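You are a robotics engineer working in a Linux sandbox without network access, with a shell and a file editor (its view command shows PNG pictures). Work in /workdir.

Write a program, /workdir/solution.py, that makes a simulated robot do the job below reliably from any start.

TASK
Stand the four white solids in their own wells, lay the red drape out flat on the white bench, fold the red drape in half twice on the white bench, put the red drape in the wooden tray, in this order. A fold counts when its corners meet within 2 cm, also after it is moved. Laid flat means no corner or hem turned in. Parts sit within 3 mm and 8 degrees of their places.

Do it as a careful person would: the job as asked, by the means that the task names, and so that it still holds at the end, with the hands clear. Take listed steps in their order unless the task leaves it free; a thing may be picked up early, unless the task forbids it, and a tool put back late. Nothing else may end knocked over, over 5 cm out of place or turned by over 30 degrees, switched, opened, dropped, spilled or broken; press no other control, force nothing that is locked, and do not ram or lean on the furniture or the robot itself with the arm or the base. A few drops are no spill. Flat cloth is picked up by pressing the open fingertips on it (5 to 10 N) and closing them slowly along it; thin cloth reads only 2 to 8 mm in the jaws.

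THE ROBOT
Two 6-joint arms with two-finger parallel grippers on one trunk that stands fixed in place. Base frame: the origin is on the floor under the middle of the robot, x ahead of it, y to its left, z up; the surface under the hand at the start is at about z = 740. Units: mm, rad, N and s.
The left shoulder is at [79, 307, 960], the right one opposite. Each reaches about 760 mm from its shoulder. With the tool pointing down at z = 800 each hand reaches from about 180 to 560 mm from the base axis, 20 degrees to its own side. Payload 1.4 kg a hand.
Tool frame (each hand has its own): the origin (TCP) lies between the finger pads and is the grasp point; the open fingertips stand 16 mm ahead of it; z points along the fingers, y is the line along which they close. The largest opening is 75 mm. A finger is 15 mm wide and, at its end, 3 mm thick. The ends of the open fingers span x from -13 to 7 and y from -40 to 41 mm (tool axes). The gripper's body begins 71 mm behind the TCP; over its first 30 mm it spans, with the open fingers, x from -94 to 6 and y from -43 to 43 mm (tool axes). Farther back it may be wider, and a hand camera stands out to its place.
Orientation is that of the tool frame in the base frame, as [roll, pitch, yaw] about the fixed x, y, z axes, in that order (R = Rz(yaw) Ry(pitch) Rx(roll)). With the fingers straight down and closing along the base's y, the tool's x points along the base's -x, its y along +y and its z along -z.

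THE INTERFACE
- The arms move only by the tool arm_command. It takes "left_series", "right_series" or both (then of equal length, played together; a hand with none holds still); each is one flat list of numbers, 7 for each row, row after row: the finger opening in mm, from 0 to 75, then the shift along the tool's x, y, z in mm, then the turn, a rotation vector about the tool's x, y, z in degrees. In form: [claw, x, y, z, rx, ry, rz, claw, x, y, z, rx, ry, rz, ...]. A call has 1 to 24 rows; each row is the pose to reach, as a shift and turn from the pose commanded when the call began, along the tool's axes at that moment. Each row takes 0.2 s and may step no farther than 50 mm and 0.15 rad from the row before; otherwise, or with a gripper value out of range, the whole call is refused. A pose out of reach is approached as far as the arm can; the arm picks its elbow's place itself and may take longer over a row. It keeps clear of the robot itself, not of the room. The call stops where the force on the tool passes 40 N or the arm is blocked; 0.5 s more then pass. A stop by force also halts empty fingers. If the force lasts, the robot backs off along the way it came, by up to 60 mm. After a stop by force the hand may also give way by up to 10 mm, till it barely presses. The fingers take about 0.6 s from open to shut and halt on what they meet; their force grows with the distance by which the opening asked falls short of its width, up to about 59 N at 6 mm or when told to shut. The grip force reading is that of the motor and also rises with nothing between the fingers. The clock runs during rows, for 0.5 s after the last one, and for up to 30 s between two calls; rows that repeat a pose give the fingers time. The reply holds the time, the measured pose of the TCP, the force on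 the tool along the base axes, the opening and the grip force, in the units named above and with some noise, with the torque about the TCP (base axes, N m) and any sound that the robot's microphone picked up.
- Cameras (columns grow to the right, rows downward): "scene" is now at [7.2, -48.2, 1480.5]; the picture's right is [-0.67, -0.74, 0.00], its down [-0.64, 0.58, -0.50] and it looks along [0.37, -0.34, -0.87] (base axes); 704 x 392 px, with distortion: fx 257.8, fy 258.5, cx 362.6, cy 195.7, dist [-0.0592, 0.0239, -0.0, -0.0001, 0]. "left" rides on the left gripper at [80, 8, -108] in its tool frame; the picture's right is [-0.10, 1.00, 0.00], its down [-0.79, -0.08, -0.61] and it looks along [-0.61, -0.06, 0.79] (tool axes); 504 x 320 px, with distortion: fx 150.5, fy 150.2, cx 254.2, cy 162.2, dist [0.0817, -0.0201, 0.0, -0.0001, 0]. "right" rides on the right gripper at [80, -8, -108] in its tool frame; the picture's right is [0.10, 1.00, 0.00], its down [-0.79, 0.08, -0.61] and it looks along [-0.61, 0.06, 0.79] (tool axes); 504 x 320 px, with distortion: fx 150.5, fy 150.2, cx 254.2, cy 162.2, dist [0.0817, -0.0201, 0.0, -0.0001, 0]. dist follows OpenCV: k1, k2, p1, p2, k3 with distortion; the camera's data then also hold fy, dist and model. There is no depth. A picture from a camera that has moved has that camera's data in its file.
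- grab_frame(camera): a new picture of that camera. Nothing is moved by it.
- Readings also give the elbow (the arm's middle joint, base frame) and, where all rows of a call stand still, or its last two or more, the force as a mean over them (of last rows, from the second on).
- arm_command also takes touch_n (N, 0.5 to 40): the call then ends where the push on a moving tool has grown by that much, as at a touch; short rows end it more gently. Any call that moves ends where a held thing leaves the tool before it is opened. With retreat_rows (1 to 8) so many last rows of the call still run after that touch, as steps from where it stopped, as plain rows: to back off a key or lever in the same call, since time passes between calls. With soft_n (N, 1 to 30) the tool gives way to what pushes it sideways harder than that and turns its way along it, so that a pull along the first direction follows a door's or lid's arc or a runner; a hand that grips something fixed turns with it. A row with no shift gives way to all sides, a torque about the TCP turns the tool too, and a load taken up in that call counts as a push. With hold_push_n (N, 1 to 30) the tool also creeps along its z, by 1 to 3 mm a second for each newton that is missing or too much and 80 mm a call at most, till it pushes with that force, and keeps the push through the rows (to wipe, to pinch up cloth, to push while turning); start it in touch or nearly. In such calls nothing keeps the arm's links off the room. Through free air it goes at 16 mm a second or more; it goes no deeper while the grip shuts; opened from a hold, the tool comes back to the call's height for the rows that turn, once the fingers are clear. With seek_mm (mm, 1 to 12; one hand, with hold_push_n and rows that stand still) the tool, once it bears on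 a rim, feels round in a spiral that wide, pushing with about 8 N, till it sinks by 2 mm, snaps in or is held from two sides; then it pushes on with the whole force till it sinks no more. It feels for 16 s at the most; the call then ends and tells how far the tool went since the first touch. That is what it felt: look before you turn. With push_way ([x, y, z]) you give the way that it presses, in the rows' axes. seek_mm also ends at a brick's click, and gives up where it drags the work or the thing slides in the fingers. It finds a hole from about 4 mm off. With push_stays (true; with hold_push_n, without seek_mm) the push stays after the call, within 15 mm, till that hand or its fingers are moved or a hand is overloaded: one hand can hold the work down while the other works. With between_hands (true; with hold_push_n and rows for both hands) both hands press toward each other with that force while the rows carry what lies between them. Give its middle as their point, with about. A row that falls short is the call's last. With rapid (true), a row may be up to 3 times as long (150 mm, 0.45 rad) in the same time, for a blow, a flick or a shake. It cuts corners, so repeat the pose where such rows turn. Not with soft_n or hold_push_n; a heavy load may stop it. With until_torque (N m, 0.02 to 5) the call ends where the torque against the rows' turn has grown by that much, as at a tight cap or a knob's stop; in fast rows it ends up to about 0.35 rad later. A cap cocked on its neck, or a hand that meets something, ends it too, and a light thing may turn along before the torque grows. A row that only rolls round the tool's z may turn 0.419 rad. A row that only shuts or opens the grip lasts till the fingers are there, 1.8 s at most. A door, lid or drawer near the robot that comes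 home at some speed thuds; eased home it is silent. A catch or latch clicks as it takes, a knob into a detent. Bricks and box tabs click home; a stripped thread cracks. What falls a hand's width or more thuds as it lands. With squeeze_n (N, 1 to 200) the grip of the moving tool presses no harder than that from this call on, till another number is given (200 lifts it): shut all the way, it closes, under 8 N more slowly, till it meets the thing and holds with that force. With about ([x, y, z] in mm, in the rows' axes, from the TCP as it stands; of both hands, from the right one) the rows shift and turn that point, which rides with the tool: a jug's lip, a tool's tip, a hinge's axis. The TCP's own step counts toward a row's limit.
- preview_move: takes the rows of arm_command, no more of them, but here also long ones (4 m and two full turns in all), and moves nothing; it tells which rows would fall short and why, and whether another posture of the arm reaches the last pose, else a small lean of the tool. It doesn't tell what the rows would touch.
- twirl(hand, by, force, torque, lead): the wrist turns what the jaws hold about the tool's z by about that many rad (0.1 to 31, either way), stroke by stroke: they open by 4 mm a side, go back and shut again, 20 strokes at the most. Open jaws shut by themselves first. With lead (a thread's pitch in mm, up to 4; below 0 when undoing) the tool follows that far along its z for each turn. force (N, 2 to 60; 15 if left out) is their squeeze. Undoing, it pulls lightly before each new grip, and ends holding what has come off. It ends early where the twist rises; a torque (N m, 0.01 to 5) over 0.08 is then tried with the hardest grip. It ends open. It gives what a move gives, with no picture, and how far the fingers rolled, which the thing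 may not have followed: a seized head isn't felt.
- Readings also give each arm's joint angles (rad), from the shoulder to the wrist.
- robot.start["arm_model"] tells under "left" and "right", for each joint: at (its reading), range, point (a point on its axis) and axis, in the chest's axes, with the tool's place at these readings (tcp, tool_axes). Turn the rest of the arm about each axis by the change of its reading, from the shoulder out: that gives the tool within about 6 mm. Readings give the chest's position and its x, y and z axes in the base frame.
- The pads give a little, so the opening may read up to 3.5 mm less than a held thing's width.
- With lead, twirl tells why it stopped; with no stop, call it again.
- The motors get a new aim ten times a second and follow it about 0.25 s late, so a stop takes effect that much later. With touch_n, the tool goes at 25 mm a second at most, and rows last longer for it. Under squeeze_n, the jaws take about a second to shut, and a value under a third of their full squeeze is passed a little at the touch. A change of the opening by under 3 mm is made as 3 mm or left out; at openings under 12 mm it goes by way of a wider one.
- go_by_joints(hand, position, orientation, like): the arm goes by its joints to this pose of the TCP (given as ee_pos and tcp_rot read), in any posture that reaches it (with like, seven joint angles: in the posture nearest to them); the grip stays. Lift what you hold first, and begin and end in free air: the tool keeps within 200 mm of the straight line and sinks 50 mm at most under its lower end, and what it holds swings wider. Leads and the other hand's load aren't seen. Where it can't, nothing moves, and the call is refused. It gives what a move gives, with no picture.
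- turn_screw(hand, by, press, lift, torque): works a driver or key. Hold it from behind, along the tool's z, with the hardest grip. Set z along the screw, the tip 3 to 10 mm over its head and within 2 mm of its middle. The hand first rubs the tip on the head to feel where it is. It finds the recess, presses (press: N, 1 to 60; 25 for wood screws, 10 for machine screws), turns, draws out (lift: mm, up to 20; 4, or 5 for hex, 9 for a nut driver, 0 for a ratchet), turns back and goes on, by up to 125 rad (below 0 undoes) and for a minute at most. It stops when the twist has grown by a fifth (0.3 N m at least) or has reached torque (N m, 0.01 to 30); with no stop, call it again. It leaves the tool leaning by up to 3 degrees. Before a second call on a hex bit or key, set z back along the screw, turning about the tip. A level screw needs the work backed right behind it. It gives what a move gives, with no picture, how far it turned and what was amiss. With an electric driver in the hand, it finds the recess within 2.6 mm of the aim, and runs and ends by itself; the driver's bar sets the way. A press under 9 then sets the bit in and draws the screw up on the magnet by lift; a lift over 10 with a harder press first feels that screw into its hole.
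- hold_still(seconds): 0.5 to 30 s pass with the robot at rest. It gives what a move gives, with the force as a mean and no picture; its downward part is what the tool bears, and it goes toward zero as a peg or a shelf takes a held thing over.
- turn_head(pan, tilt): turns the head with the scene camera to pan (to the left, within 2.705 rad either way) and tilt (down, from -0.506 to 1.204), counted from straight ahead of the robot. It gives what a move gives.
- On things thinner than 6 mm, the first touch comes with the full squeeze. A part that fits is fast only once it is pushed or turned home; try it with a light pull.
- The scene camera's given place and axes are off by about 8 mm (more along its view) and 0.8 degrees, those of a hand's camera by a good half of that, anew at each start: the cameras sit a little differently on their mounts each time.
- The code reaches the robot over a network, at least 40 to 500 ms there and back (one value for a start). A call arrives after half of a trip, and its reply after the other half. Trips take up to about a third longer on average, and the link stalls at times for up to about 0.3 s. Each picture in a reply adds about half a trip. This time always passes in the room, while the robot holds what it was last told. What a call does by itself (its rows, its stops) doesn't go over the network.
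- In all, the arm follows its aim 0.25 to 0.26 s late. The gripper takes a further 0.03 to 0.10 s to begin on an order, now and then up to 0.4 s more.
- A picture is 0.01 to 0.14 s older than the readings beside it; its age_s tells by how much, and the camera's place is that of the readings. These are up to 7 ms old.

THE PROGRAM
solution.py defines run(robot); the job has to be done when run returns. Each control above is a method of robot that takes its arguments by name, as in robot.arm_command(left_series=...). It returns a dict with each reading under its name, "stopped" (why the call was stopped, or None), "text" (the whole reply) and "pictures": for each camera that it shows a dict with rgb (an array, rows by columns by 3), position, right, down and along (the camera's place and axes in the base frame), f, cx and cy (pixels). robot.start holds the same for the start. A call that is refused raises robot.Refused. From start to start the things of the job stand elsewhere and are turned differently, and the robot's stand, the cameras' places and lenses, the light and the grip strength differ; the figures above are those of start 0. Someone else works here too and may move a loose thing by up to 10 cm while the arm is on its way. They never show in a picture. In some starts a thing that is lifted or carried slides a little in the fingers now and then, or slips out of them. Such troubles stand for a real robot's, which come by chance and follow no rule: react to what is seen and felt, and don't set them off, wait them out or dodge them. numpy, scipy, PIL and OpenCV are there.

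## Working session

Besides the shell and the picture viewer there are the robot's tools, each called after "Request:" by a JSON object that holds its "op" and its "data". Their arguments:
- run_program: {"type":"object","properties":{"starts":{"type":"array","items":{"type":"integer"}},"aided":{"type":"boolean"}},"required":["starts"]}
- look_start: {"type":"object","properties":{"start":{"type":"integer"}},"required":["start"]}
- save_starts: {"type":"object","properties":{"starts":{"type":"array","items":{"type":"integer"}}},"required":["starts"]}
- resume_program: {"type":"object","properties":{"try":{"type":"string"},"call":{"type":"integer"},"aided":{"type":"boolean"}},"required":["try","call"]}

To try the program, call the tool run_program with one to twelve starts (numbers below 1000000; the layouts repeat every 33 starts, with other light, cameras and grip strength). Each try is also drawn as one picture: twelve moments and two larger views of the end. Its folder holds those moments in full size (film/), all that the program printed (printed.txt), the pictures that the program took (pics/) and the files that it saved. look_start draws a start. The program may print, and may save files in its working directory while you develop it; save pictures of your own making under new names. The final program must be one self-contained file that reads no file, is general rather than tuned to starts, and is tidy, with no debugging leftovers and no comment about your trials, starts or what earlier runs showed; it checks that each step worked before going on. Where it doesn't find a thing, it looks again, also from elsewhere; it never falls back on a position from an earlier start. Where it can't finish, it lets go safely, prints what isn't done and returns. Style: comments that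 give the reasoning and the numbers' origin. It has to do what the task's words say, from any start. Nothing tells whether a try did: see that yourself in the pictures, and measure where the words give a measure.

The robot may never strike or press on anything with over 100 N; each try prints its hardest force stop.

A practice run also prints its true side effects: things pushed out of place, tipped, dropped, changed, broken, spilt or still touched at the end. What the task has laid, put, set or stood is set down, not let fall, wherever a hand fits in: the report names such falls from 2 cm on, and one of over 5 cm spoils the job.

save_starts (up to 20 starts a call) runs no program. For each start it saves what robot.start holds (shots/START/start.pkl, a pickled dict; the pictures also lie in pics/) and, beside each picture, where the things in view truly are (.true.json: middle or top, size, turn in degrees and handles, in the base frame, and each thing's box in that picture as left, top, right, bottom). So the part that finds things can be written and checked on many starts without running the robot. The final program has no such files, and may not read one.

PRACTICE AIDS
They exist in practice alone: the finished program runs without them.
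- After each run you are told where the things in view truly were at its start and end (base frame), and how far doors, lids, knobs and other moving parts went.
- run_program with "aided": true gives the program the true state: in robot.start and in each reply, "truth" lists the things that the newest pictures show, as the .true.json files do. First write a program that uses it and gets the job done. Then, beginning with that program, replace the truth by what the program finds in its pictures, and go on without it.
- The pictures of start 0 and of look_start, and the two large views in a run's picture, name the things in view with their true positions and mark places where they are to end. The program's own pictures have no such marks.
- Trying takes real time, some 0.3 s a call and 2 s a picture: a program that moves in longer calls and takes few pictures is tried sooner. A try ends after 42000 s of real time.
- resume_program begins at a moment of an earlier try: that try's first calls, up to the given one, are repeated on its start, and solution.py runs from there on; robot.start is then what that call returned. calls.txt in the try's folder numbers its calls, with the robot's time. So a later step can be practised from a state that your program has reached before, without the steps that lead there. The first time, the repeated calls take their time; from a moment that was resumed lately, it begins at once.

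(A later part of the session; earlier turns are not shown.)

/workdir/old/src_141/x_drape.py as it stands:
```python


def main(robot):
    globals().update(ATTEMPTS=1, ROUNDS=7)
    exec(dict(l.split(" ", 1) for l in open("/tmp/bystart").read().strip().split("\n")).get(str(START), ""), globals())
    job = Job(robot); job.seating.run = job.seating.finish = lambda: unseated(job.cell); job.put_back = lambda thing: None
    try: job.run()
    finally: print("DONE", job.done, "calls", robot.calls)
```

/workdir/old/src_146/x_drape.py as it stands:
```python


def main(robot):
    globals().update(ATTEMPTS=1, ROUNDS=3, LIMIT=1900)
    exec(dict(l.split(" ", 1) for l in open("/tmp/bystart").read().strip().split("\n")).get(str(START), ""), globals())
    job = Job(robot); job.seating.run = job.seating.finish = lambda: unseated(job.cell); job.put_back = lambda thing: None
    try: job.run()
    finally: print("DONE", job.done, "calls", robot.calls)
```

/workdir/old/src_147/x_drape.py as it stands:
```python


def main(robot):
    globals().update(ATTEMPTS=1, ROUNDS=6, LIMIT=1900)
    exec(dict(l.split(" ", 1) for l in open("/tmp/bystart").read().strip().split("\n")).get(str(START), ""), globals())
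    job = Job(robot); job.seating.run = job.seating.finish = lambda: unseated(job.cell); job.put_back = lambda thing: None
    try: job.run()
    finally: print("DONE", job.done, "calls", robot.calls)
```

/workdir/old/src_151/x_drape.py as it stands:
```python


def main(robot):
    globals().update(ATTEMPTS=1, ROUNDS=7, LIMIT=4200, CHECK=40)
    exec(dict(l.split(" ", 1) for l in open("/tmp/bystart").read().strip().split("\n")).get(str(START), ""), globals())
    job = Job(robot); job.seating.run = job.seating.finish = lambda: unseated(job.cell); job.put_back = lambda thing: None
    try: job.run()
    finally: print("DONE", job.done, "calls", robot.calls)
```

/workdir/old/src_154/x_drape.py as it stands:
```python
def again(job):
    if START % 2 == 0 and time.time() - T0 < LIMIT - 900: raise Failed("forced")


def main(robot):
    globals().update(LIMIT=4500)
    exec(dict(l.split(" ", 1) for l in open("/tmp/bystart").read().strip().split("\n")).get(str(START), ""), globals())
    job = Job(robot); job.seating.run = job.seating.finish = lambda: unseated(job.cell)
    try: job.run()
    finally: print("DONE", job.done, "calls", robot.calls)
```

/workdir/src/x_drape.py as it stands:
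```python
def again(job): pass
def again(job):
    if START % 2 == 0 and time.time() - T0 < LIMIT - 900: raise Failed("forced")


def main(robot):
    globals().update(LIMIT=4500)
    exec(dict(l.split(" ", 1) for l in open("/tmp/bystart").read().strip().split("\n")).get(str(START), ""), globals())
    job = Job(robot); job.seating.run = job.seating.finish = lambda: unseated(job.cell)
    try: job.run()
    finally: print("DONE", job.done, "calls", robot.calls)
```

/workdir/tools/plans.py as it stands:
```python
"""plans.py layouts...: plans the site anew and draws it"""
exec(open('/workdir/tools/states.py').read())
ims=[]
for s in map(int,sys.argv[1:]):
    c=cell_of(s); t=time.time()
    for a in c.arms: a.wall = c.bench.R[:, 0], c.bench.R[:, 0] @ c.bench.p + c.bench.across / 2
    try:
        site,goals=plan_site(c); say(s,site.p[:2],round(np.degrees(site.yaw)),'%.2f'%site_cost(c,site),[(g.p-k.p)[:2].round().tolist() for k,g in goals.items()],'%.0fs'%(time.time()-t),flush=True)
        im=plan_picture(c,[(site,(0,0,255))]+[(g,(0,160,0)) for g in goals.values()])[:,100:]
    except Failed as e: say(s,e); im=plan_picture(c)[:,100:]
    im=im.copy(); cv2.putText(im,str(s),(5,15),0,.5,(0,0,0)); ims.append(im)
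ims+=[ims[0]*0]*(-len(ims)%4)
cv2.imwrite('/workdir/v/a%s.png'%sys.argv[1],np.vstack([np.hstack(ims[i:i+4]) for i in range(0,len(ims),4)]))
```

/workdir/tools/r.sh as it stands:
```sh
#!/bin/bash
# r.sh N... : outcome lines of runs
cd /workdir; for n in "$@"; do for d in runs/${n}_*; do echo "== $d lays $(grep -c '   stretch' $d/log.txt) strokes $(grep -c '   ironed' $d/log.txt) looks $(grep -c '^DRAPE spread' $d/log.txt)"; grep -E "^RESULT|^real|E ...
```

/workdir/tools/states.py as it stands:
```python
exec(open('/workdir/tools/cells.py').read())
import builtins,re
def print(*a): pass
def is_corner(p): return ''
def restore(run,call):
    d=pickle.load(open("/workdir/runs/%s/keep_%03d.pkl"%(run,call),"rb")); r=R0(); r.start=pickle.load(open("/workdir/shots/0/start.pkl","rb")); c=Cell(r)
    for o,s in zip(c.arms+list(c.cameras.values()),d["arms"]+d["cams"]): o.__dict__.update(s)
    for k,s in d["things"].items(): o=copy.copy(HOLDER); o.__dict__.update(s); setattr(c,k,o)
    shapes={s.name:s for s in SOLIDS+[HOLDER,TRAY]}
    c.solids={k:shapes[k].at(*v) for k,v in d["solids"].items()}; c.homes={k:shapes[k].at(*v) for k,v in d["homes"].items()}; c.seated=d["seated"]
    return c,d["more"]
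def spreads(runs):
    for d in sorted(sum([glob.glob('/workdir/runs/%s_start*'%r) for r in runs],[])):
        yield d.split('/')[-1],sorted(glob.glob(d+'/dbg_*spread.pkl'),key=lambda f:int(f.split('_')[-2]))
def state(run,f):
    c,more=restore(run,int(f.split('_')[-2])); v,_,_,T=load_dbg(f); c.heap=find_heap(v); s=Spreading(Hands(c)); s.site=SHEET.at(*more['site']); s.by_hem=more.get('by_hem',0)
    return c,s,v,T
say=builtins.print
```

```bash
cd /workdir && tools/r.sh 163 | grep -vE "lay_anew|File|TimeoutError" | cut -c1-130
```

```text
== runs/163_start0 lays 4 strokes 0 looks 5
spread 552 z [1 1 2 1] top 16.0 open 0.97 call 144 real 1128
spread 556 z [1 1 2 1] top 6.0 open 0.98 call 158 real 1208
flat [389 385 394 390 546 556] z [1 1 2 1] top 6.0 open 0.98 call 158 real 1208
fold1 [5 9] z [1 4 4 1] top 14.0 open 0.5 call 195 real 1463
fold2 17 z [1 3 1 1] top 23.0 open 0.26 call 248 real 1962
Laying the drape out again: there is no room to draw the drape into the tray.
Taking the drape anew: there is no room to lay the drape out.
Taking the drape anew: there is no room to lay the drape out.
Taking the drape anew: there is no room to lay the drape out.
Taking the drape anew: there is no room to lay the drape out.
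Taking the drape anew: there is no room to lay the drape out.
Taking the drape anew: there is no room to lay the drape out.
Taking the drape anew: there is no room to lay the drape out.
Taking the drape anew: there is no room to lay the drape out.
Taking the drape anew: there is no room to lay the drape out.
Taking the drape anew: there is no room to lay the drape out.
Taking the drape anew: there is no room to lay the drape out.
Taking the drape anew: there is no room to lay the drape out.
Taking the drape anew: there is no room to lay the drape out.
Taking the drape anew: there is no room to lay the drape out.
Taking the drape anew: there is no room to lay the drape out.
Taking the drape anew: there is no room to lay the drape out.
Taking the drape anew: there is no room to lay the drape out.
Taking the drape anew: there is no room to lay the drape out.
Taking the drape anew: there is no room to lay the drape out.
Taking the drape anew: there is no room to lay the drape out.
Taking the drape anew: there is no room to lay the drape out.
Taking the drape anew: there is no room to lay the drape out.
DONE 1 calls 390
real 4525 cpu 1723
== runs/163_start12 lays 4 strokes 0 looks 28
spread 550 z [5 4 1 1] top 8.0 open 0.98 call 121 real 916
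spread 554 z [4 4 3 1] top 7.0 open 0.99 call 135 real 988
flat [389 395 391 389 553 554] z [4 4 3 1] top 7.0 open 0.99 call 135 real 988
fold1 [4 5] z [1 5 3 1] top 12.0 open 0.51 call 173 real 1260
fold2 12 z [2 8 1 1] top 21.0 open 0.26 call 227 real 1704
fold2 17 z [ 7 13 6 6] top 29.0 open 0.26 call 276 real 2051
end 17 z [ 7 13 6 6] top 29.0 open 0.26 call 276 real 2051
Laying the drape out again: forced.
Taking the drape anew: no part of the drape is within reach.
Taking the drape anew: no part of the drape is within reach.
Taking the drape anew: no part of the drape is within reach.
Taking the drape anew: no part of the drape is within reach.
Taking the drape anew: no part of the drape is within reach.
Taking the drape anew: no part of the drape is within reach.
Taking the drape anew: no part of the drape is within reach.
Taking the drape anew: no part of the drape is within reach.
Taking the drape anew: no part of the drape is within reach.
Taking the drape anew: no part of the drape is within reach.
Taking the drape anew: no part of the drape is within reach.
Taking the drape anew: no part of the drape is within reach.
Taking the drape anew: no part of the drape is within reach.
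Taking the drape anew: no part of the drape is within reach.
Taking the drape anew: no part of the drape is within reach.
Taking the drape anew: no part of the drape is within reach.
Taking the drape anew: no part of the drape is within reach.
Taking the drape anew: no part of the drape is within reach.
Taking the drape anew: no part of the drape is within reach.
Taking the drape anew: no part of the drape is within reach.
Taking the drape anew: no part of the drape is within reach.
Taking the drape anew: no part of the drape is within reach.
Taking the drape anew: no part of the drape is within reach.
Taking the drape anew: no part of the drape is within reach.
Giving this up: the drape would not lie flat.
DONE 1 calls 407
real 2323 cpu 44
== runs/163_start17 lays 9 strokes 0 looks 12
spread 545 z [2 1 1 2] top 16.0 open 0.96 call 117 real 989
spread 547 z [1 1 1 3] top 12.0 open 0.96 call 130 real 1076
spread 555 z [7 1 1 6] top 9.0 open 0.98 call 160 real 1450
spread 558 z [1 1 1 5] top 10.0 open 1.0 call 184 real 1575
flat [390 393 389 397 558 552] z [1 1 1 5] top 10.0 open 1.0 call 184 real 1575
fold1 [1 4] z [4 5 2 1] top 9.0 open 0.5 call 224 real 1868
fold2 12 z [4 5 1 2] top 20.0 open 0.26 call 279 real 2428
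fold2 40 z [10 10 10 9] top 34.0 open 0.27 call 332 real 2807
Laying the drape out again: the corners of the fold do not meet.
Taking the drape anew: the fingers got no cloth.
DONE 1 calls 526
real 4507 cpu 52
== runs/163_start21 lays 5 strokes 0 looks 5
spread 549 z [14 2 10 1] top 14.0 open 0.98 call 148 real 1124
spread 556 z [9 2 7 1] top 11.0 open 0.99 call 172 real 1240
flat [394 390 387 394 556 551] z [9 2 7 1] top 11.0 open 0.99 call 172 real 1240
fold1 [ 4 13] z [8 1 1 1] top 14.0 open 0.51 call 208 real 1480
fold2 17 z [12 1 1 1] top 28.0 open 0.26 call 266 real 2027
fold2 16 z [17 9 7 7] top 35.0 open 0.25 call 318 real 2391
end 16 z [17 9 7 7] top 35.0 open 0.25 call 318 real 2391
DONE 4 calls 334
real 2471 cpu 44
== runs/163_start22 lays 14 strokes 0 looks 15
spread 527 z [30 1 1 13] top 33.0 open 0.87 call 116 real 730
spread 552 z [7 1 1 1] top 9.0 open 0.99 call 145 real 1094
spread 555 z [3 1 1 1] top 7.0 open 0.99 call 169 real 1214
flat [391 392 388 392 555 550] z [3 1 1 1] top 7.0 open 0.99 call 169 real 1214
fold1 [6 7] z [3 1 6 6] top 15.0 open 0.51 call 204 real 1414
fold2 12 z [6 2 1 1] top 19.0 open 0.25 call 258 real 1931
 ! stopped in row 4 (right hand): the held thing left the tool
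fold2 17 z [10 7 6 6] top 26.0 open 0.26 call 310 real 2213
end 17 z [10 7 6 6] top 26.0 open 0.26 call 310 real 2213
Laying the drape out again: forced.
spread 558 z [ 4 20 5 1] top 20.0 open 0.98 call 513 real 4047
spread 558 z [ 5 20 5 1] top 20.0 open 0.99 call 537 real 4143
DONE 1 calls 577
real 4501 cpu 85
== runs/163_start24 lays 13 strokes 0 looks 25
spread 516 z [ 5 9 5 13] top 22.0 open 0.9 call 208 real 1624
spread 522 z [ 5 9 1 14] top 23.0 open 0.91 call 222 real 1676
spread 543 z [ 8 17 4 15] top 19.0 open 0.97 call 253 real 1958
spread 551 z [ 8 17 2 5] top 19.0 open 0.98 call 267 real 2016
DONE 1 calls 592
real 4508 cpu 119
== runs/163_start25 lays 4 strokes 0 looks 5
spread 553 z [1 1 1 1] top 9.0 open 0.97 call 137 real 1000
spread 556 z [1 1 1 1] top 8.0 open 0.99 call 161 real 1124
flat [382 391 395 392 548 556] z [1 1 1 1] top 8.0 open 0.99 call 161 real 1124
fold1 [1 7] z [1 4 1 1] top 11.0 open 0.51 call 202 real 1406
fold2 14 z [2 3 1 1] top 18.0 open 0.26 call 259 real 1840
fold2 7 z [8 8 6 7] top 28.0 open 0.26 call 310 real 2135
end 7 z [8 8 6 7] top 28.0 open 0.26 call 310 real 2135
DONE 4 calls 326
real 2221 cpu 42
== runs/163_start26 lays 13 strokes 0 looks 14
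spread 546 z [1 1 1 3] top 13.0 open 0.96 call 120 real 949
spread 552 z [1 1 1 3] top 10.0 open 0.99 call 144 real 1071
flat [381 392 394 392 550 552] z [1 1 1 3] top 10.0 open 0.99 call 144 real 1071
fold1 [2 5] z [1 2 2 1] top 13.0 open 0.5 call 186 real 1344
fold2 17 z [2 2 1 1] top 18.0 open 0.25 call 243 real 1875
fold2 8 z [8 9 6 7] top 19.0 open 0.26 call 293 real 2214
end 8 z [8 9 6 7] top 19.0 open 0.26 call 293 real 2214
Laying the drape out again: forced.
spread 506 z [13 1 1 2] top 16.0 open 0.89 call 459 real 3683
spread 531 z [1 1 1 1] top 15.0 open 0.93 call 490 real 3974
spread 547 z [ 5 21 1 1] top 21.0 open 0.96 call 545 real 4466
DONE 1 calls 553
real 4500 cpu 59
== runs/163_start29 lays 4 strokes 0 looks 5
spread 554 z [ 1 1 2 12] top 12.0 open 0.97 call 134 real 880
spread 558 z [ 1 1 3 12] top 12.0 open 0.99 call 157 real 990
flat [393 392 391 388 558 548] z [ 1 1 3 12] top 12.0 open 0.99 call 157 real 990
fold1 [4 5] z [5 7 3 1] top 12.0 open 0.51 call 195 real 1256
fold2 12 z [6 7 1 3] top 17.0 open 0.25 call 252 real 1722
fold2 14 z [ 9 10 6 7] top 28.0 open 0.26 call 301 real 2019
end 14 z [ 9 10 6 7] top 28.0 open 0.26 call 301 real 2019
DONE 4 calls 317
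real 2088 cpu 40
== runs/163_start31 lays 10 strokes 0 looks 29
spread 524 z [3 6 1 1] top 31.0 open 0.89 call 145 real 1145
spread 534 z [1 1 6 6] top 13.0 open 0.96 call 203 real 1749
spread 539 z [1 1 7 1] top 14.0 open 0.97 call 216 real 1808
spread 546 z [ 3 1 8 10] top 10.0 open 0.98 call 244 real 2166
spread 551 z [2 1 5 1] top 7.0 open 0.98 call 268 real 2270
spread 556 z [ 6 14 1 1] top 14.0 open 0.99 call 320 real 2783
spread 557 z [ 5 13 1 1] top 13.0 open 0.99 call 344 real 2886
spread 549 z [ 4 1 10 9] top 16.0 open 0.97 call 395 real 3394
 ! stopped in row 4 (left hand): the arm was blocked (arm near the other arm)
 ! left hand out of reach, approached as far as the arm can: row 1 (row 1: the arm would meet the other arm; short by 10.0 mm and 
Taking the drape anew: left hand out of reach, approached as far as the arm can: row 1 (row 1: the arm would meet the other arm; s
spread 551 z [5 1 8 9] top 16.0 open 0.97 call 420 real 3469
 ! right hand out of reach, approached as far as the arm can: row 4 (row 4: the arm would meet the other arm; short by 6.0 mm and 
Taking the drape anew: right hand out of reach, approached as far as the arm can: row 4 (row 4: the arm would meet the other arm; 
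spread 551 z [5 1 8 9] top 16.0 open 0.96 call 442 real 3541
 ! left hand out of reach, approached as far as the arm can: row 4 (row 4: the arm would meet the other arm; short by 12.0 mm and 
Taking the drape anew: left hand out of reach, approached as far as the arm can: row 4 (row 4: the arm would meet the other arm; s
spread 550 z [5 1 8 9] top 16.0 open 0.96 call 464 real 3611
 ! right hand out of reach, approached as far as the arm can: row 4 (row 4: the arm would meet the other arm; short by 7.0 mm and 
Taking the drape anew: right hand out of reach, approached as far as the arm can: row 4 (row 4: the arm would meet the other arm; 
spread 550 z [5 1 8 9] top 16.0 open 0.96 call 486 real 3679
 ! stopped in row 4 (left hand): the arm was blocked (arm near the other arm)
 ! right hand out of reach, approached as far as the arm can: row 1 (row 1: the arm would meet the other arm; short by 8.0 mm and 
Taking the drape anew: right hand out of reach, approached as far as the arm can: row 1 (row 1: the arm would meet the other arm; 
spread 551 z [5 1 8 9] top 16.0 open 0.96 call 511 real 3750
 ! stopped in row 4 (left hand): the arm was blocked (arm near the other arm)
 ! right hand out of reach, approached as far as the arm can: row 1 (row 1: the arm would meet the other arm; short by 6.0 mm and 
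Taking the drape anew: right hand out of reach, approached as far as the arm can: row 1 (row 1: the arm would meet the other arm; 
spread 550 z [5 1 8 9] top 16.0 open 0.97 call 536 real 3821
 ! stopped in row 4 (left hand): the arm was blocked (arm near the other arm)
 ! right hand out of reach, approached as far as the arm can: row 1 (row 1: the arm would meet the other arm; short by 7.0 mm and 
Taking the drape anew: right hand out of reach, approached as far as the arm can: row 1 (row 1: the arm would meet the other arm; 
spread 550 z [5 1 8 8] top 16.0 open 0.96 call 561 real 3890
 ! right hand out of reach, approached as far as the arm can: row 4 (row 4: the arm would meet the other arm; short by 5.0 mm and 
Taking the drape anew: right hand out of reach, approached as far as the arm can: row 4 (row 4: the arm would meet the other arm; 
spread 552 z [5 1 8 8] top 16.0 open 0.97 call 583 real 3958
 ! stopped in row 4 (left hand): the arm was blocked (arm near the other arm)
 ! right hand out of reach, approached as far as the arm can: row 1 (row 1: the arm would meet the other arm; short by 5.0 mm and 
Taking the drape anew: right hand out of reach, approached as far as the arm can: row 1 (row 1: the arm would meet the other arm; 
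spread 550 z [5 1 8 7] top 16.0 open 0.97 call 608 real 4030
 ! stopped in row 4 (left hand): the arm was blocked (arm near the other arm)
 ! right hand out of reach, approached as far as the arm can: row 1 (row 1: the arm would meet the other arm; short by 9.0 mm and 
Taking the drape anew: right hand out of reach, approached as far as the arm can: row 1 (row 1: the arm would meet the other arm; 
spread 551 z [5 1 8 6] top 16.0 open 0.97 call 633 real 4099
 ! stopped in row 4 (left hand): the arm was blocked (arm near the other arm)
 ! right hand out of reach, approached as far as the arm can: row 1 (row 1: the arm would meet the other arm; short by 6.0 mm and 
Taking the drape anew: right hand out of reach, approached as far as the arm can: row 1 (row 1: the arm would meet the other arm; 
spread 552 z [5 1 8 1] top 17.0 open 0.97 call 658 real 4168
 ! stopped in row 4 (left hand): the arm was blocked (arm near the other arm)
 ! right hand out of reach, approached as far as the arm can: row 1 (row 1: the arm would meet the other arm; short by 6.0 mm and 
Taking the drape anew: right hand out of reach, approached as far as the arm can: row 1 (row 1: the arm would meet the other arm; 
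spread 552 z [5 1 7 1] top 17.0 open 0.98 call 683 real 4237
 ! left hand out of reach, approached as far as the arm can: row 3 (row 3: the arm would meet the other arm; short by 3.0 mm and 0
Taking the drape anew: left hand out of reach, approached as far as the arm can: row 3 (row 3: the arm would meet the other arm; s
spread 550 z [5 1 8 1] top 17.0 open 0.97 call 705 real 4307
 ! right hand out of reach, approached as far as the arm can: row 3 (row 3: the arm would meet the other arm; short by 5.0 mm and 
Taking the drape anew: right hand out of reach, approached as far as the arm can: row 3 (row 3: the arm would meet the other arm; 
spread 551 z [5 1 7 1] top 17.0 open 0.97 call 727 real 4377
 ! right hand out of reach, approached as far as the arm can: row 3 (row 3: the arm would meet the other arm; short by 4.0 mm and 
Taking the drape anew: right hand out of reach, approached as far as the arm can: row 3 (row 3: the arm would meet the other arm; 
spread 551 z [5 1 8 1] top 17.0 open 0.97 call 749 real 4459
DONE 1 calls 758
real 4504 cpu 49
== runs/163_start4 lays 12 strokes 0 looks 18
Taking the drape anew: the holder could not be shifted.
spread 551 z [4 7 2 1] top 9.0 open 0.98 call 177 real 1281
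spread 557 z [4 1 1 1] top 7.0 open 0.99 call 201 real 1389
flat [391 392 392 392 557 552] z [4 1 1 1] top 7.0 open 0.99 call 201 real 1389
fold1 [4 6] z [5 5 1 1] top 15.0 open 0.51 call 237 real 1589
fold2 17 z [7 9 1 1] top 21.0 open 0.26 call 296 real 1993
Laying the drape out again: the folded drape is out of reach.
spread 548 z [ 1 1 10 1] top 13.0 open 0.98 call 488 real 3570
spread 546 z [ 1 1 10 1] top 13.0 open 0.97 call 502 real 3629
spread 543 z [ 2 4 2 18] top 18.0 open 0.97 call 575 real 4255
spread 551 z [ 3 4 2 19] top 19.0 open 0.98 call 599 real 4365
DONE 1 calls 616
real 4517 cpu 65
== runs/163_start8 lays 16 strokes 0 looks 17
spread 535 z [1 1 1 1] top 17.0 open 0.95 call 120 real 926
spread 553 z [1 1 1 1] top 8.0 open 0.97 call 144 real 1048
flat [384 389 389 390 545 553] z [1 1 1 1] top 8.0 open 0.97 call 144 real 1048
fold1 [ 4 15] z [ 1 2 3 12] top 12.0 open 0.51 call 180 real 1276
fold2 36 z [1 2 1 1] top 25.0 open 0.27 call 241 real 1861
Laying the drape out again: the corners of the fold do not meet.
DONE 1 calls 544
real 4504 cpu 66
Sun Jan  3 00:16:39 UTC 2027
```

```bash
cd /workdir
sed -i '/^def again(job):$/,+1d' src/x_drape.py; cat src/x_drape.py; for s in 0 4; do echo == $s; grep -nE "^site|^shift|berth|beyond|packet|turned|RESULT|again|slid|width " runs/163_start$s/log.txt | head -40 | cut -c1-170; done
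```

```text
def again(job): pass


def main(robot):
    globals().update(LIMIT=4500)
    exec(dict(l.split(" ", 1) for l in open("/tmp/bystart").read().strip().split("\n")).get(str(START), ""), globals())
    job = Job(robot); job.seating.run = job.seating.finish = lambda: unseated(job.cell)
    try: job.run()
    finally: print("DONE", job.done, "calls", robot.calls)
== 0
6:site [ 420. -290.] 0 6.29 18 [array([24., 84.]), array([-104. ,   34.7])]
7:shift holder [24. 84.] 0 0.02 right [-38. -67.   0.] 16.0 50 call 37
9:   width 13.7
11:shift tray [-104.    34.7] 10 0.80 right [ -35. -137.   -2.] 5.0 0 call 50
13:   width 4.8
77:RESULT spread 552 z [1. 1. 2. 1.] top 16.0 open 0.97 call 144 real 1128
85:RESULT spread 556 z [1. 1. 2. 1.] top 6.0 open 0.98 call 158 real 1208
86:RESULT flat [389. 385. 394. 390. 546. 556.] z [1. 1. 2. 1.] top 6.0 open 0.98 call 158 real 1208
105:RESULT fold1 [5. 9.] z [1. 4. 4. 1.] top 14.0 open 0.5 call 195 real 1463
110:   turned [ 440. -242.] 30
120:   packet [ 380. -180.] 15
139:RESULT fold2 17 z [1. 3. 1. 1.] top 23.0 open 0.26 call 248 real 1962
145:   beyond 550 ahead 124 aside -62 turn -0.34
146:   berth [ 360. -375.] [ 629.4 -249.4] 25 [0. 0.]
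149:   slid [-8.2  3.6 -0.1] [-10.    0.4   7.3] [0.1 1.7 0.5]
153:shift tray [373.1  70.2] -19 0.68 right [-105. -137.   -2.] 5.0 -5 call 263
155:   width 4.8
161:   beyond 415 ahead 7 aside -9 turn -0.00
177:   beyond 157 ahead -254 aside -2 turn -0.11
178:Laying the drape out again: there is no room to draw the drape into the tray.
== 4
6:site [ 470. -290.] 15 4.69 1 [array([84.,  0.]), array([-17.3, -17.3])]
7:shift holder [84.  0.] 0 0.03 right [ 38. -67.   0.] 16.0 50 call 45
9:   width 19.9
11:shift holder [ -5.2 -16. ] -2 -0.20 right [ 38. -67.   0.] 16.0 50 call 60
15:site [ 460. -270.] 10 0.72 1 [array([0., 0.]), array([-34.7, -34.7])]
16:shift tray [-34.7 -34.7] 0 0.97 right [-137.    0.   -2.] 5.0 0 call 66
18:   width 4.8
103:RESULT spread 551 z [4. 7. 2. 1.] top 9.0 open 0.98 call 177 real 1281
113:RESULT spread 557 z [4. 1. 1. 1.] top 7.0 open 0.99 call 201 real 1389
114:RESULT flat [391. 392. 392. 392. 557. 552.] z [4. 1. 1. 1.] top 7.0 open 0.99 call 201 real 1389
133:RESULT fold1 [4. 6.] z [5. 5. 1. 1.] top 15.0 open 0.51 call 237 real 1589
138:   turned [ 440.  -217.6] 30
148:   packet [ 390. -140.] 15
169:RESULT fold2 17 z [7. 9. 1. 1.] top 21.0 open 0.26 call 296 real 1993
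175:   beyond 619 ahead 185 aside 25 turn -0.56
176:   berth [ 315. -225.] [ 602.1 -301.9] -15 [0. 0.]
179:   slid [-3.5  3.2 -1.2] [-12.1   0.8   5.4] [-0.1  0.9  0.5]
183:shift tray [261.3 305.3] 28 0.87 right [-137.  -70.   -2.] 5.0 0 call 310
185:   width 4.8
191:   beyond 397 ahead -3 aside 2 turn -0.00
192:Laying the drape out again: the folded drape is out of reach.
195:site [ 470. -290.] 15 1.66 2 [array([0., 0.]), array([-260. , -225.3])]
196:shift tray [-260.  -225.3] 0 0.71 right [ -70. -137.   -2.] 5.0 -5 call 329
198:   width 4.8
314:RESULT spread 548 z [ 1.  1. 10.  1.] top 13.0 open 0.98 call 488 real 3570
322:RESULT spread 546 z [ 1.  1. 10.  1.] top 13.0 open 0.97 call 502 real 3629
379:RESULT spread 543 z [ 2.  4.  2. 18.] top 18.0 open 0.97 call 575 real 4255
389:RESULT spread 551 z [ 3.  4.  2. 19.] top 19.0 open 0.98 call 599 real 4365
```

```bash
cd /workdir && python3 tools/plans.py 0 4 7 12 16 20 24 30 && cat tools/cells.py | head -50
```

```text
0 [ 420. -240.] 0 4.73 [[84.0, -24.0], [-52.0, -35.0]] 2s
4 [ 490. -330.] 30 4.77 [[48.0, 12.0], [0.0, 0.0]] 1s
7 [ 420. -260.] 0 6.84 [[72.0, 120.0], [-69.0, -17.0]] 10s
12 [ 470. -310.] 20 2.19 [[0.0, 0.0], [-52.0, -17.0]] 1s
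16 [ 430. -270.] 0 3.91 [[12.0, 60.0], [-52.0, 0.0]] 2s
20 [ 420. -270.] 0 6.25 [[84.0, 60.0], [-139.0, 17.0]] 2s
24 [ 490. -340.] 30 6.28 [[48.0, 72.0], [-17.0, 0.0]] 11s
30 [ 420. -260.] 0 9.15 [[180.0, 72.0], [-17.0, 0.0]] 2s
"""cell_of(layout): a Cell with the true furnishing and the solids seated; draw(cells): plan pictures"""
exec(open('/workdir/tools/lib.py').read())
KNOWN=pickle.load(open('/workdir/tools/known.pkl','rb'))
KNOWN[4]['parts board']=dict(centre=[559,122,747],yaw=45)
for s,y in ((8,240),(13,140),(14,140),(15,140),(28,240)): KNOWN[s]['white bench']=dict(top=[496,y,740],yaw=90)
class R0: pass
class _S: calls=0
SPY=[_S]
def cell_of(s):
    r=R0(); r.start=pickle.load(open(f'/workdir/shots/{s}/start.pkl','rb')); c=Cell(r); T=KNOWN[s]
    f=lambda sh,n: sh.at(at_height(T[n]['centre'],sh.p[2]),rz(np.radians(T[n]['yaw'])))
    c.holder,c.tray,c.board=f(HOLDER,'wooden holder'),f(TRAY,'wooden tray'),f(BOARD,'parts board')
    b=T['white bench']; c.bench=BENCH.at(b['top'],rz(np.radians(b['yaw']-90)))
    for sh in SOLIDS: c.solids[sh.name]=seated_pose(sh,c.holder); c.seated.add(sh.name)
    return c
def plan_picture(c,extra=(),lines=(),k=0.3):
    im=np.full((int(1150*k),int(1700*k),3),255,np.uint8)
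    px=lambda P: np.int32(np.c_[(850-np.reshape(P,(-1,3))[:,1])*k,(1000-np.reshape(P,(-1,3))[:,0])*k])
    box=lambda t,col,w=1: cv2.polylines(im,[px(t.place(t.corners[:t.sides]))],True,col,w,cv2.LINE_AA)
    cv2.fillPoly(im,[px([[-80,-410,0],[150,-410,0],[150,410,0],[-80,410,0]])],(220,220,220))
    for t,col in ((c.bench,(0,0,0)),(c.holder,(0,140,220)),(c.tray,(0,140,220)),(c.board,(220,100,0))): box(t,col)
    for t,col in extra: box(t,col)
    for P in lines: cv2.polylines(im,[px(P)],False,(200,0,200),1,cv2.LINE_AA)
    return im
```

View /workdir/v/a0.png

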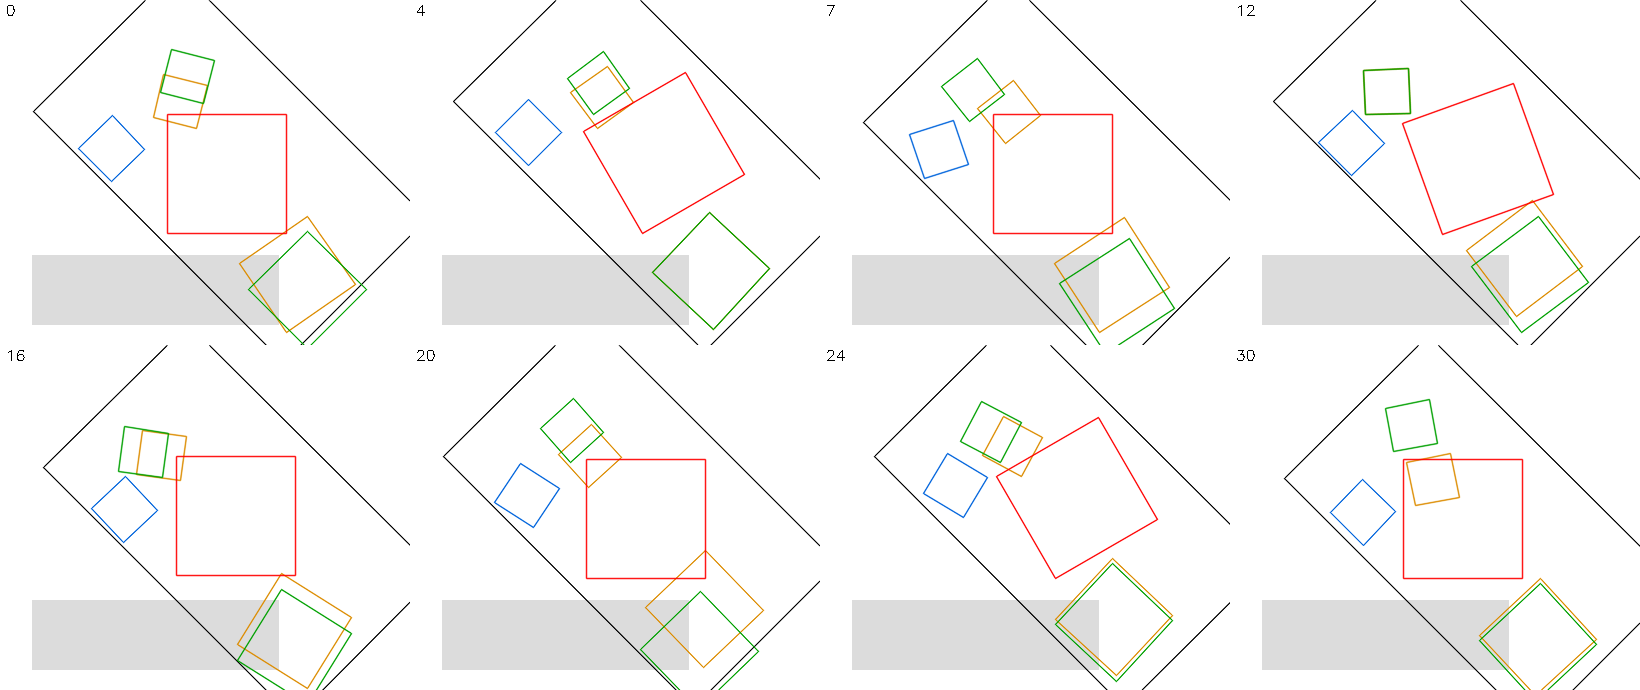

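```bash
cd /workdir && sed -n 140,178p runs/163_start0/log.txt | cut -c1-200; echo; sed -n 170,192p runs/163_start4/log.txt | cut -c1-200; echo; grep -nE "^T (stow|over|clasped|lifted|drawn|under)|beyond|berth|scoop|lack|quad" runs/163_start17/log.txt | sed -n '/stow/,$p' | head -20 | cut -c1-200
```

```text
   check 12
   refind holder 0.88 vs truth [ 1.8 -0.3  2.1] tilt 0/0
   refind tray 0.78 vs truth [-7.4 -2.7  2. ] tilt 0/0
   quad [ 330.6 -192.2] len [193.8 199.5 187.9 201.8] blunt [11.5  3.1  5.3  1.7] waves [7.4 4.  5.3 2.9] area 0.251
T stow x 464,473,467,476 y -185,-187,-173,-172 z 1,3,1,1 top 23 WORST 17
   beyond 550 ahead 124 aside -62 turn -0.34
   berth [ 360. -375.] [ 629.4 -249.4] 25 [0. 0.]
   agreement 1.00 right [ 330.6 -155.2] [-0.  0.] 0.44 Spread
   touch [-5.  -1.4  1. ]
   slid [-8.2  3.6 -0.1] [-10.    0.4   7.3] [0.1 1.7 0.5]
   refind holder 0.88 vs truth [ 1.8 -0.2  2.1] tilt 0/0
   refind tray 0.80 vs truth [-7.3 -2.7  2. ] tilt 0/0
   quad [ 627.3 -244.3] len [191.  204.4 186.3 200.1] blunt [10.8  6.3  9.   0.6] waves [ 8.   2.  10.   5.9] area 0.249
shift tray [373.1  70.2] -19 0.68 right [-105. -137.   -2.] 5.0 -5 call 263
   refind tray 0.80 vs truth [-5.6 -7.3  3.3] tilt 0/0
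   width 4.8
   refind tray 0.81 vs truth [-1.2 -5.9  1. ] tilt 0/0
   refind holder 0.88 vs truth [ 1.8 -0.3  2.1] tilt 0/0
   refind tray 0.91 vs truth [-2.  -2.5  2.2] tilt 0/0
   quad [ 627.2 -243.8] len [191.4 203.9 186.8 200.5] blunt [11.3  6.6  8.9  1.3] waves [7.7 2.1 9.5 5.2] area 0.249
T stow x 384,393,382,391 y -110,-110,-98,-94 z 1,3,1,1 top 23 WORST 17
   beyond 415 ahead 7 aside -9 turn -0.00
   agreement 0.85 left [ 527.  -199.2] [-67.  45.] 0.26 Scoop
   agreement 1.00 right [ 592.3 -350.6] [-67.   0.] 0.42 Scoop
T over x 384,393,382,391 y -110,-110,-98,-94 z 1,3,1,1 top 23 tip 211,79,50 w38.9 tip 203,-87,46 w38.9 WORST 17
   scoop [ 3.8 -4.4  8.4] [-1.1  1.1 -2.2]
T under x 388,397,387,397 y -116,-117,-105,-102 z 1,3,1,1 top 23 tip 246,69,25 w38.9 tip 235,-88,10 w38.9 WORST 17
T clasped x 386,393,386,395 y -122,-124,-110,-107 z 1,2,1,1 top 32 tip 247,68,26 w1.1 tip 236,-88,11 w2.6 WORST 17
T lifted x 339,346,340,348 y -128,-132,-116,-115 z 1,2,1,1 top 57 tip 209,71,45 w1.1 tip 198,-87,36 w2.6 WORST 17
   lack 0.01 [ -9.  30. -11.   0.   0.   0.]
T drawn x 85,90,95,98 y -113,-115,-98,-96 z 7,9,6,6 top 47 tip -64,73,38 w1.1 tip -67,-76,20 w2.6 WORST 21
   lack 0.01 [-13.  40. -15.   0.   0.   0.]
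   lack 0.01 [-23.  58. -20.   0.   0.   0.]
   refind holder 0.88 vs truth [ 1.8 -0.3  2.1] tilt 0/0
   refind tray 0.76 vs truth [-1.8 -3.2  1.8] tilt 0/0
   quad [ 359.2 -371.5] len [195.4 191.9 192.5 217.2] blunt [19.7  5.1  3.4  0.8] waves [2.3 3.1 2.5 6.8] area 0.257
T stow x 116,121,126,128 y -111,-113,-100,-98 z 6,9,6,6 top 40 WORST 18
   beyond 157 ahead -254 aside -2 turn -0.11
Laying the drape out again: there is no room to draw the drape into the tray.

   check 14
   refind holder 0.88 vs truth [1.2 0.5 2.5] tilt 0/0
   refind tray 0.77 vs truth [-3.9  0.6  2. ] tilt 0/0
   quad [ 367.6 -154.5] len [193.3 194.3 194.4 195.6] blunt [ 2.6 13.3  1.5  1.7] waves [3.5 5.  1.  2.6] area 0.245
T stow x 507,515,505,500 y -108,-100,-106,-103 z 7,9,1,1 top 21 WORST 17
   beyond 619 ahead 185 aside 25 turn -0.56
   berth [ 315. -225.] [ 602.1 -301.9] -15 [0. 0.]
   agreement 0.99 right [ 341.4 -128.4] [45.  0.] 0.44 Spread
   touch [-3.6 -0.3 -0.7]
   slid [-3.5  3.2 -1.2] [-12.1   0.8   5.4] [-0.1  0.9  0.5]
   refind holder 0.88 vs truth [1.3 0.5 2.5] tilt 0/0
   refind tray 0.76 vs truth [-4.   0.7  1.9] tilt 0/0
   quad [ 607.8 -298.4] len [190.8 195.3 192.8 196.3] blunt [ 2.2 11.7  1.8  2.7] waves [2.2 7.9 1.6 6.1] area 0.243
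shift tray [261.3 305.3] 28 0.87 right [-137.  -70.   -2.] 5.0 0 call 310
   refind tray 0.82 vs truth [-4.9 -3.4  0.6] tilt 0/0
   width 4.8
   refind tray 0.82 vs truth [-1.  -0.7 -0.5] tilt 0/0
   refind holder 0.88 vs truth [1.2 0.5 2.5] tilt 0/0
   refind tray 0.88 vs truth [-0.7  2.   3.1] tilt 0/0
   quad [ 607.8 -298.8] len [190.4 195.  193.3 196.8] blunt [ 2.1 10.8  2.1  3.2] waves [2.9 7.7 1.4 6.8] area 0.243
T stow x 381,383,378,372 y -97,-85,-96,-96 z 6,9,1,1 top 21 WORST 17
   beyond 397 ahead -3 aside 2 turn -0.00
Laying the drape out again: the folded drape is out of reach.

154:T stow x 139,139,136,141 y 162,162,172,170 z 4,5,1,2 top 20 WORST 11
155:   beyond 414 ahead -206 aside 291 turn -0.38
156:   berth [345. -75.] [624.3  26.7] 20 [0. 0.]
162:   quad [622.2  25.5] len [193.4 199.9 187.8 205.1] blunt [10.9  4.   6.4  2.8] waves [0.7 3.1 5.7 1.2] area 0.246
169:   quad [622.2  25.4] len [193.8 200.1 189.1 204.1] blunt [10.1  5.7  5.9  3.1] waves [1.  2.1 5.5 1. ] area 0.246
170:T stow x 376,376,370,375 y -103,-103,-94,-96 z 4,5,1,2 top 21 WORST 11
171:   beyond 390 ahead -9 aside -0 turn -0.00
174:T over x 376,376,370,375 y -103,-103,-94,-96 z 4,5,1,2 top 21 WORST 11
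175:   scoop [ 2.9 -2.5  2.6] [-0.6  2.   1.7]
176:T under x 382,382,376,380 y -105,-105,-96,-98 z 4,5,1,2 top 23 tip 227,80,18 w40.8 tip 221,-76,15 w39.1 WORST 11
177:T clasped x 374,368,381,386 y -118,-121,-100,-102 z 4,4,1,2 top 35 tip 228,80,18 w2.0 tip 225,-76,16 w4.4 WORST 26
178:T lifted x 318,312,334,338 y -134,-136,-114,-117 z 4,4,1,3 top 56 tip 191,81,40 w2.0 tip 182,-77,37 w3.1 WORST 32
179:   lack 0.01 [-5. 35. -2.  1.  1.  0.]
180:T drawn x 68,65,94,87 y -133,-135,-107,-114 z 9,10,10,9 top 47 tip -62,75,28 w1.7 tip -71,-80,23 w3.1 WORST 40
181:   lack 0.01 [-4. 44. -2.  2.  9. -1.]
182:   lack 0.03 [-17.  38.   7.   1.   2.  -0.]
185:   quad [366.  -86.6] len [201.3 197.4 185.7 226.9] blunt [14.5  5.7 -1.9 16.1] waves [2.1 8.6 1.2 7. ] area 0.264
186:T stow x 68,65,94,87 y -133,-135,-107,-114 z 10,10,10,9 top 34 WORST 40
187:   beyond 137 ahead -288 aside -17 turn -0.13
200:   quad [ 363.  -294.6] len [201.2 200.2 191.9 227.7] blunt [14.4  6.4 -0.  14.1] waves [2.3 5.1 4.  8.1] area 0.266
```

```bash
cd /workdir && for s in 12 21 22 25 26 29; do echo == $s; grep -E "^T (over|clasped|lifted|drawn|under|stow)|beyond|scoop|Scoop|  !" runs/163_start$s/log.txt | sed -n '/Scoop/,$p' | head -11 | cut -c1-150 | grep -v "^T over"; done; grep Scoop runs/163_start17/log.txt; grep -n "^TRAY" src/*; ls runs/163_start17 | grep -E "dbg_3[0-3].*jpg"
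```

```text
== 12
   agreement 0.91 left [ 523.9 -200.3] [-66.  45.] 0.26 Scoop
   agreement 0.99 right [ 595.6 -359.3] [-66.   0.] 0.42 Scoop
   scoop [ 1.3 -0.1  3.1] [ 0.1 -0.5 -0.6]
T under x 398,398,387,398 y -96,-98,-98,-92 z 2,8,1,1 top 29 tip 239,85,20 w39.1 tip 234,-89,12 w38.8 WORST 12
T clasped x 401,394,391,401 y -102,-109,-105,-99 z 2,7,1,1 top 29 tip 239,85,20 w1.9 tip 235,-89,12 w3.0 WORST 13
T lifted x 360,352,349,360 y -109,-115,-111,-106 z 2,7,1,1 top 52 tip 202,84,40 w1.9 tip 199,-89,37 w3.0 WORST 13
T drawn x 101,94,106,104 y -99,-105,-94,-94 z 7,12,6,6 top 37 tip -61,80,31 w1.9 tip -67,-86,22 w3.0 WORST 17
T stow x 101,95,105,103 y -98,-104,-93,-94 z 7,13,6,6 top 29 WORST 17
   beyond 117 ahead -284 aside -3 turn 0.00
== 21
   agreement 1.00 left [560.1  71.5] [ 93. -20.] 0.35 Scoop
   agreement 1.00 right [567.4 -85.5] [93.  5.] 0.41 Scoop
   scoop [ 0.6 -0.  -0. ] [ 0.8 -0.2 -0.7]
T under x 395,393,389,383 y -88,-91,-93,-94 z 12,1,1,1 top 28 tip 234,88,15 w39.5 tip 230,-69,12 w38.9 WORST 17
T clasped x 397,396,396,390 y -84,-88,-93,-93 z 11,3,1,1 top 29 tip 235,88,15 w3.1 tip 232,-68,13 w3.9 WORST 15
T lifted x 354,352,354,348 y -82,-86,-93,-95 z 12,3,1,1 top 52 tip 196,88,38 w2.8 tip 192,-67,36 w3.9 WORST 17
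T drawn x 101,99,102,103 y -89,-92,-101,-98 z 18,9,7,7 top 45 tip -62,73,28 w3.1 tip -64,-74,28 w3.9 WORST 16
T stow x 101,99,101,103 y -89,-92,-101,-97 z 17,9,7,7 top 35 WORST 15
   beyond 110 ahead -284 aside -2 turn 0.06
== 22
   agreement 1.00 left [575.9 -92.7] [-92.  20.] 0.39 Scoop
   agreement 0.98 right [ 571.1 -252.9] [88. 20.] 0.37 Scoop
   scoop [ 1.2  2.4 -0.3] [-1.6  0.4  3.5]
T under x 385,387,388,377 y -101,-96,-98,-101 z 5,2,1,1 top 21 tip 230,84,14 w38.9 tip 223,-78,18 w38.9 WORST 11
  ! stopped in row 4 (right hand): the held thing left the tool; the commanded pose is now the measured one [13, 13.3]
T clasped x 387,390,392,381 y -105,-99,-100,-103 z 6,2,1,1 top 29 tip 232,82,14 w2.5 tip 225,-78,13 w9.4 WORST 11
T lifted x 346,349,354,344 y -104,-99,-100,-102 z 5,2,1,1 top 50 tip 194,85,36 w2.5 tip 188,-77,38 w9.4 WORST 10
T drawn x 90,100,104,105 y -108,-99,-101,-99 z 10,7,6,6 top 44 tip -61,80,26 w2.5 tip -68,-79,26 w9.0 WORST 17
T stow x 90,100,104,105 y -107,-99,-100,-99 z 10,7,6,6 top 26 WORST 17
   beyond 123 ahead -284 aside -4 turn -0.02
== 25
   agreement 0.98 left [555.8 215.4] [-82.  20.] 0.38 Scoop
   agreement 0.96 right [578.9  58.5] [-82. -15.] 0.37 Scoop
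   scoop [-0.3 -1.1  1. ] [1.  0.6 5.2]
T under x 398,399,387,394 y -92,-95,-101,-94 z 2,3,1,1 top 19 tip 236,85,15 w40.0 tip 232,-72,19 w38.9 WORST 14
T clasped x 400,399,395,402 y -99,-103,-104,-98 z 2,2,1,1 top 29 tip 237,85,15 w2.2 tip 234,-72,18 w5.2 WORST 9
T lifted x 356,354,351,358 y -105,-109,-109,-103 z 2,3,1,1 top 52 tip 201,87,40 w2.2 tip 194,-72,38 w5.2 WORST 9
T drawn x 100,99,105,105 y -106,-111,-108,-106 z 8,8,6,7 top 43 tip -65,78,26 w2.2 tip -64,-78,26 w5.2 WORST 7
T stow x 100,100,105,105 y -106,-110,-107,-105 z 8,8,6,7 top 28 WORST 7
   beyond 120 ahead -282 aside -4 turn -0.03
== 26
   agreement 1.00 left [546.6  50.6] [-79.  15.] 0.40 Scoop
   agreement 0.98 right [ 575.3 -100.3] [-79. -20.] 0.36 Scoop
   scoop [ 0.  -1.8 -0.5] [1.8 1.  2.3]
T under x 407,409,393,404 y -97,-99,-103,-100 z 2,2,1,1 top 21 tip 240,76,14 w39.2 tip 241,-75,17 w38.9 WORST 16
T clasped x 416,419,402,413 y -93,-95,-99,-97 z 2,2,1,1 top 28 tip 241,76,14 w2.5 tip 241,-75,17 w2.9 WORST 17
T lifted x 374,376,360,371 y -94,-96,-101,-99 z 2,2,1,1 top 52 tip 204,76,38 w2.5 tip 201,-74,39 w2.9 WORST 17
T drawn x 112,115,109,109 y -85,-86,-92,-92 z 8,9,6,7 top 41 tip -65,75,24 w2.5 tip -65,-75,26 w2.9 WORST 9
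T stow x 111,114,108,109 y -85,-86,-90,-92 z 8,9,6,7 top 19 WORST 8
   beyond 120 ahead -284 aside -0 turn 0.11
== 29
   agreement 1.00 left [562.   56.2] [ 94. -20.] 0.35 Scoop
   agreement 1.00 right [ 573.4 -100.4] [94. 10.] 0.40 Scoop
   scoop [ 0.1 -1.8  3.8] [ 0.7 -1.1 -0.6]
T under x 398,398,387,395 y -95,-95,-95,-90 z 6,7,1,3 top 20 tip 232,82,18 w38.9 tip 230,-75,13 w38.8 WORST 12
T clasped x 395,397,392,399 y -107,-106,-100,-96 z 5,6,1,2 top 31 tip 233,81,19 w1.9 tip 231,-75,12 w3.2 WORST 11
T lifted x 349,350,348,354 y -111,-111,-105,-100 z 5,6,1,2 top 57 tip 196,83,42 w1.9 tip 192,-73,38 w3.2 WORST 12
T drawn x 96,100,106,104 y -114,-113,-105,-104 z 9,10,6,7 top 49 tip -62,73,29 w1.9 tip -62,-78,27 w3.2 WORST 13
T stow x 95,99,104,103 y -115,-113,-105,-104 z 9,10,6,7 top 28 WORST 13
   beyond 117 ahead -283 aside -8 turn -0.02
   agreement 0.99 left [523.9  78.6] [-71.  25.] 0.37 Scoop
   agreement 0.97 right [576.2 -73.8] [109.  10.] 0.40 Scoop
src/35_body.py:132:TRAY = Prism("tray", 4, 277.0, 24.0, top=28.0, detail=96)
src/35_body.py:133:TRAY_WALL = Prism("wall", 4, 5.0, 24.0, length=277.0)
src/88_stow.py:4:TRAY_FLOOR = 5.0
dbg_312_stow.jpg
dbg_317_overl.jpg
dbg_317_overr.jpg
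dbg_323_under.jpg
dbg_325_clasped.jpg
dbg_332_stow.jpg
```

```bash
cd /workdir && python3 - <<'P'
import cv2,glob,numpy as np
rows=[]
for s in (17,25,29):
    row=[]
    for tag in ('overr','under','clasped'):
        f=sorted(glob.glob(f'runs/163_start{s}/dbg_*_{tag}.jpg'),key=lambda f:int(f.split('_')[-2]))
        if tag=='overr':
            u=int(sorted(glob.glob(f'runs/163_start{s}/dbg_*_under.jpg'))[0].split('_')[-2]); f=[x for x in f if int(x.split('_')[-2])<u][-1:]
        im=cv2.imread(f[0]); im=cv2.resize(im,(1008,640))[100:520,220:780]; row.append(im)
    rows.append(np.hstack(row))
cv2.imwrite('v/a.png',np.vstack(rows))
P
```

```text
(no output)
```

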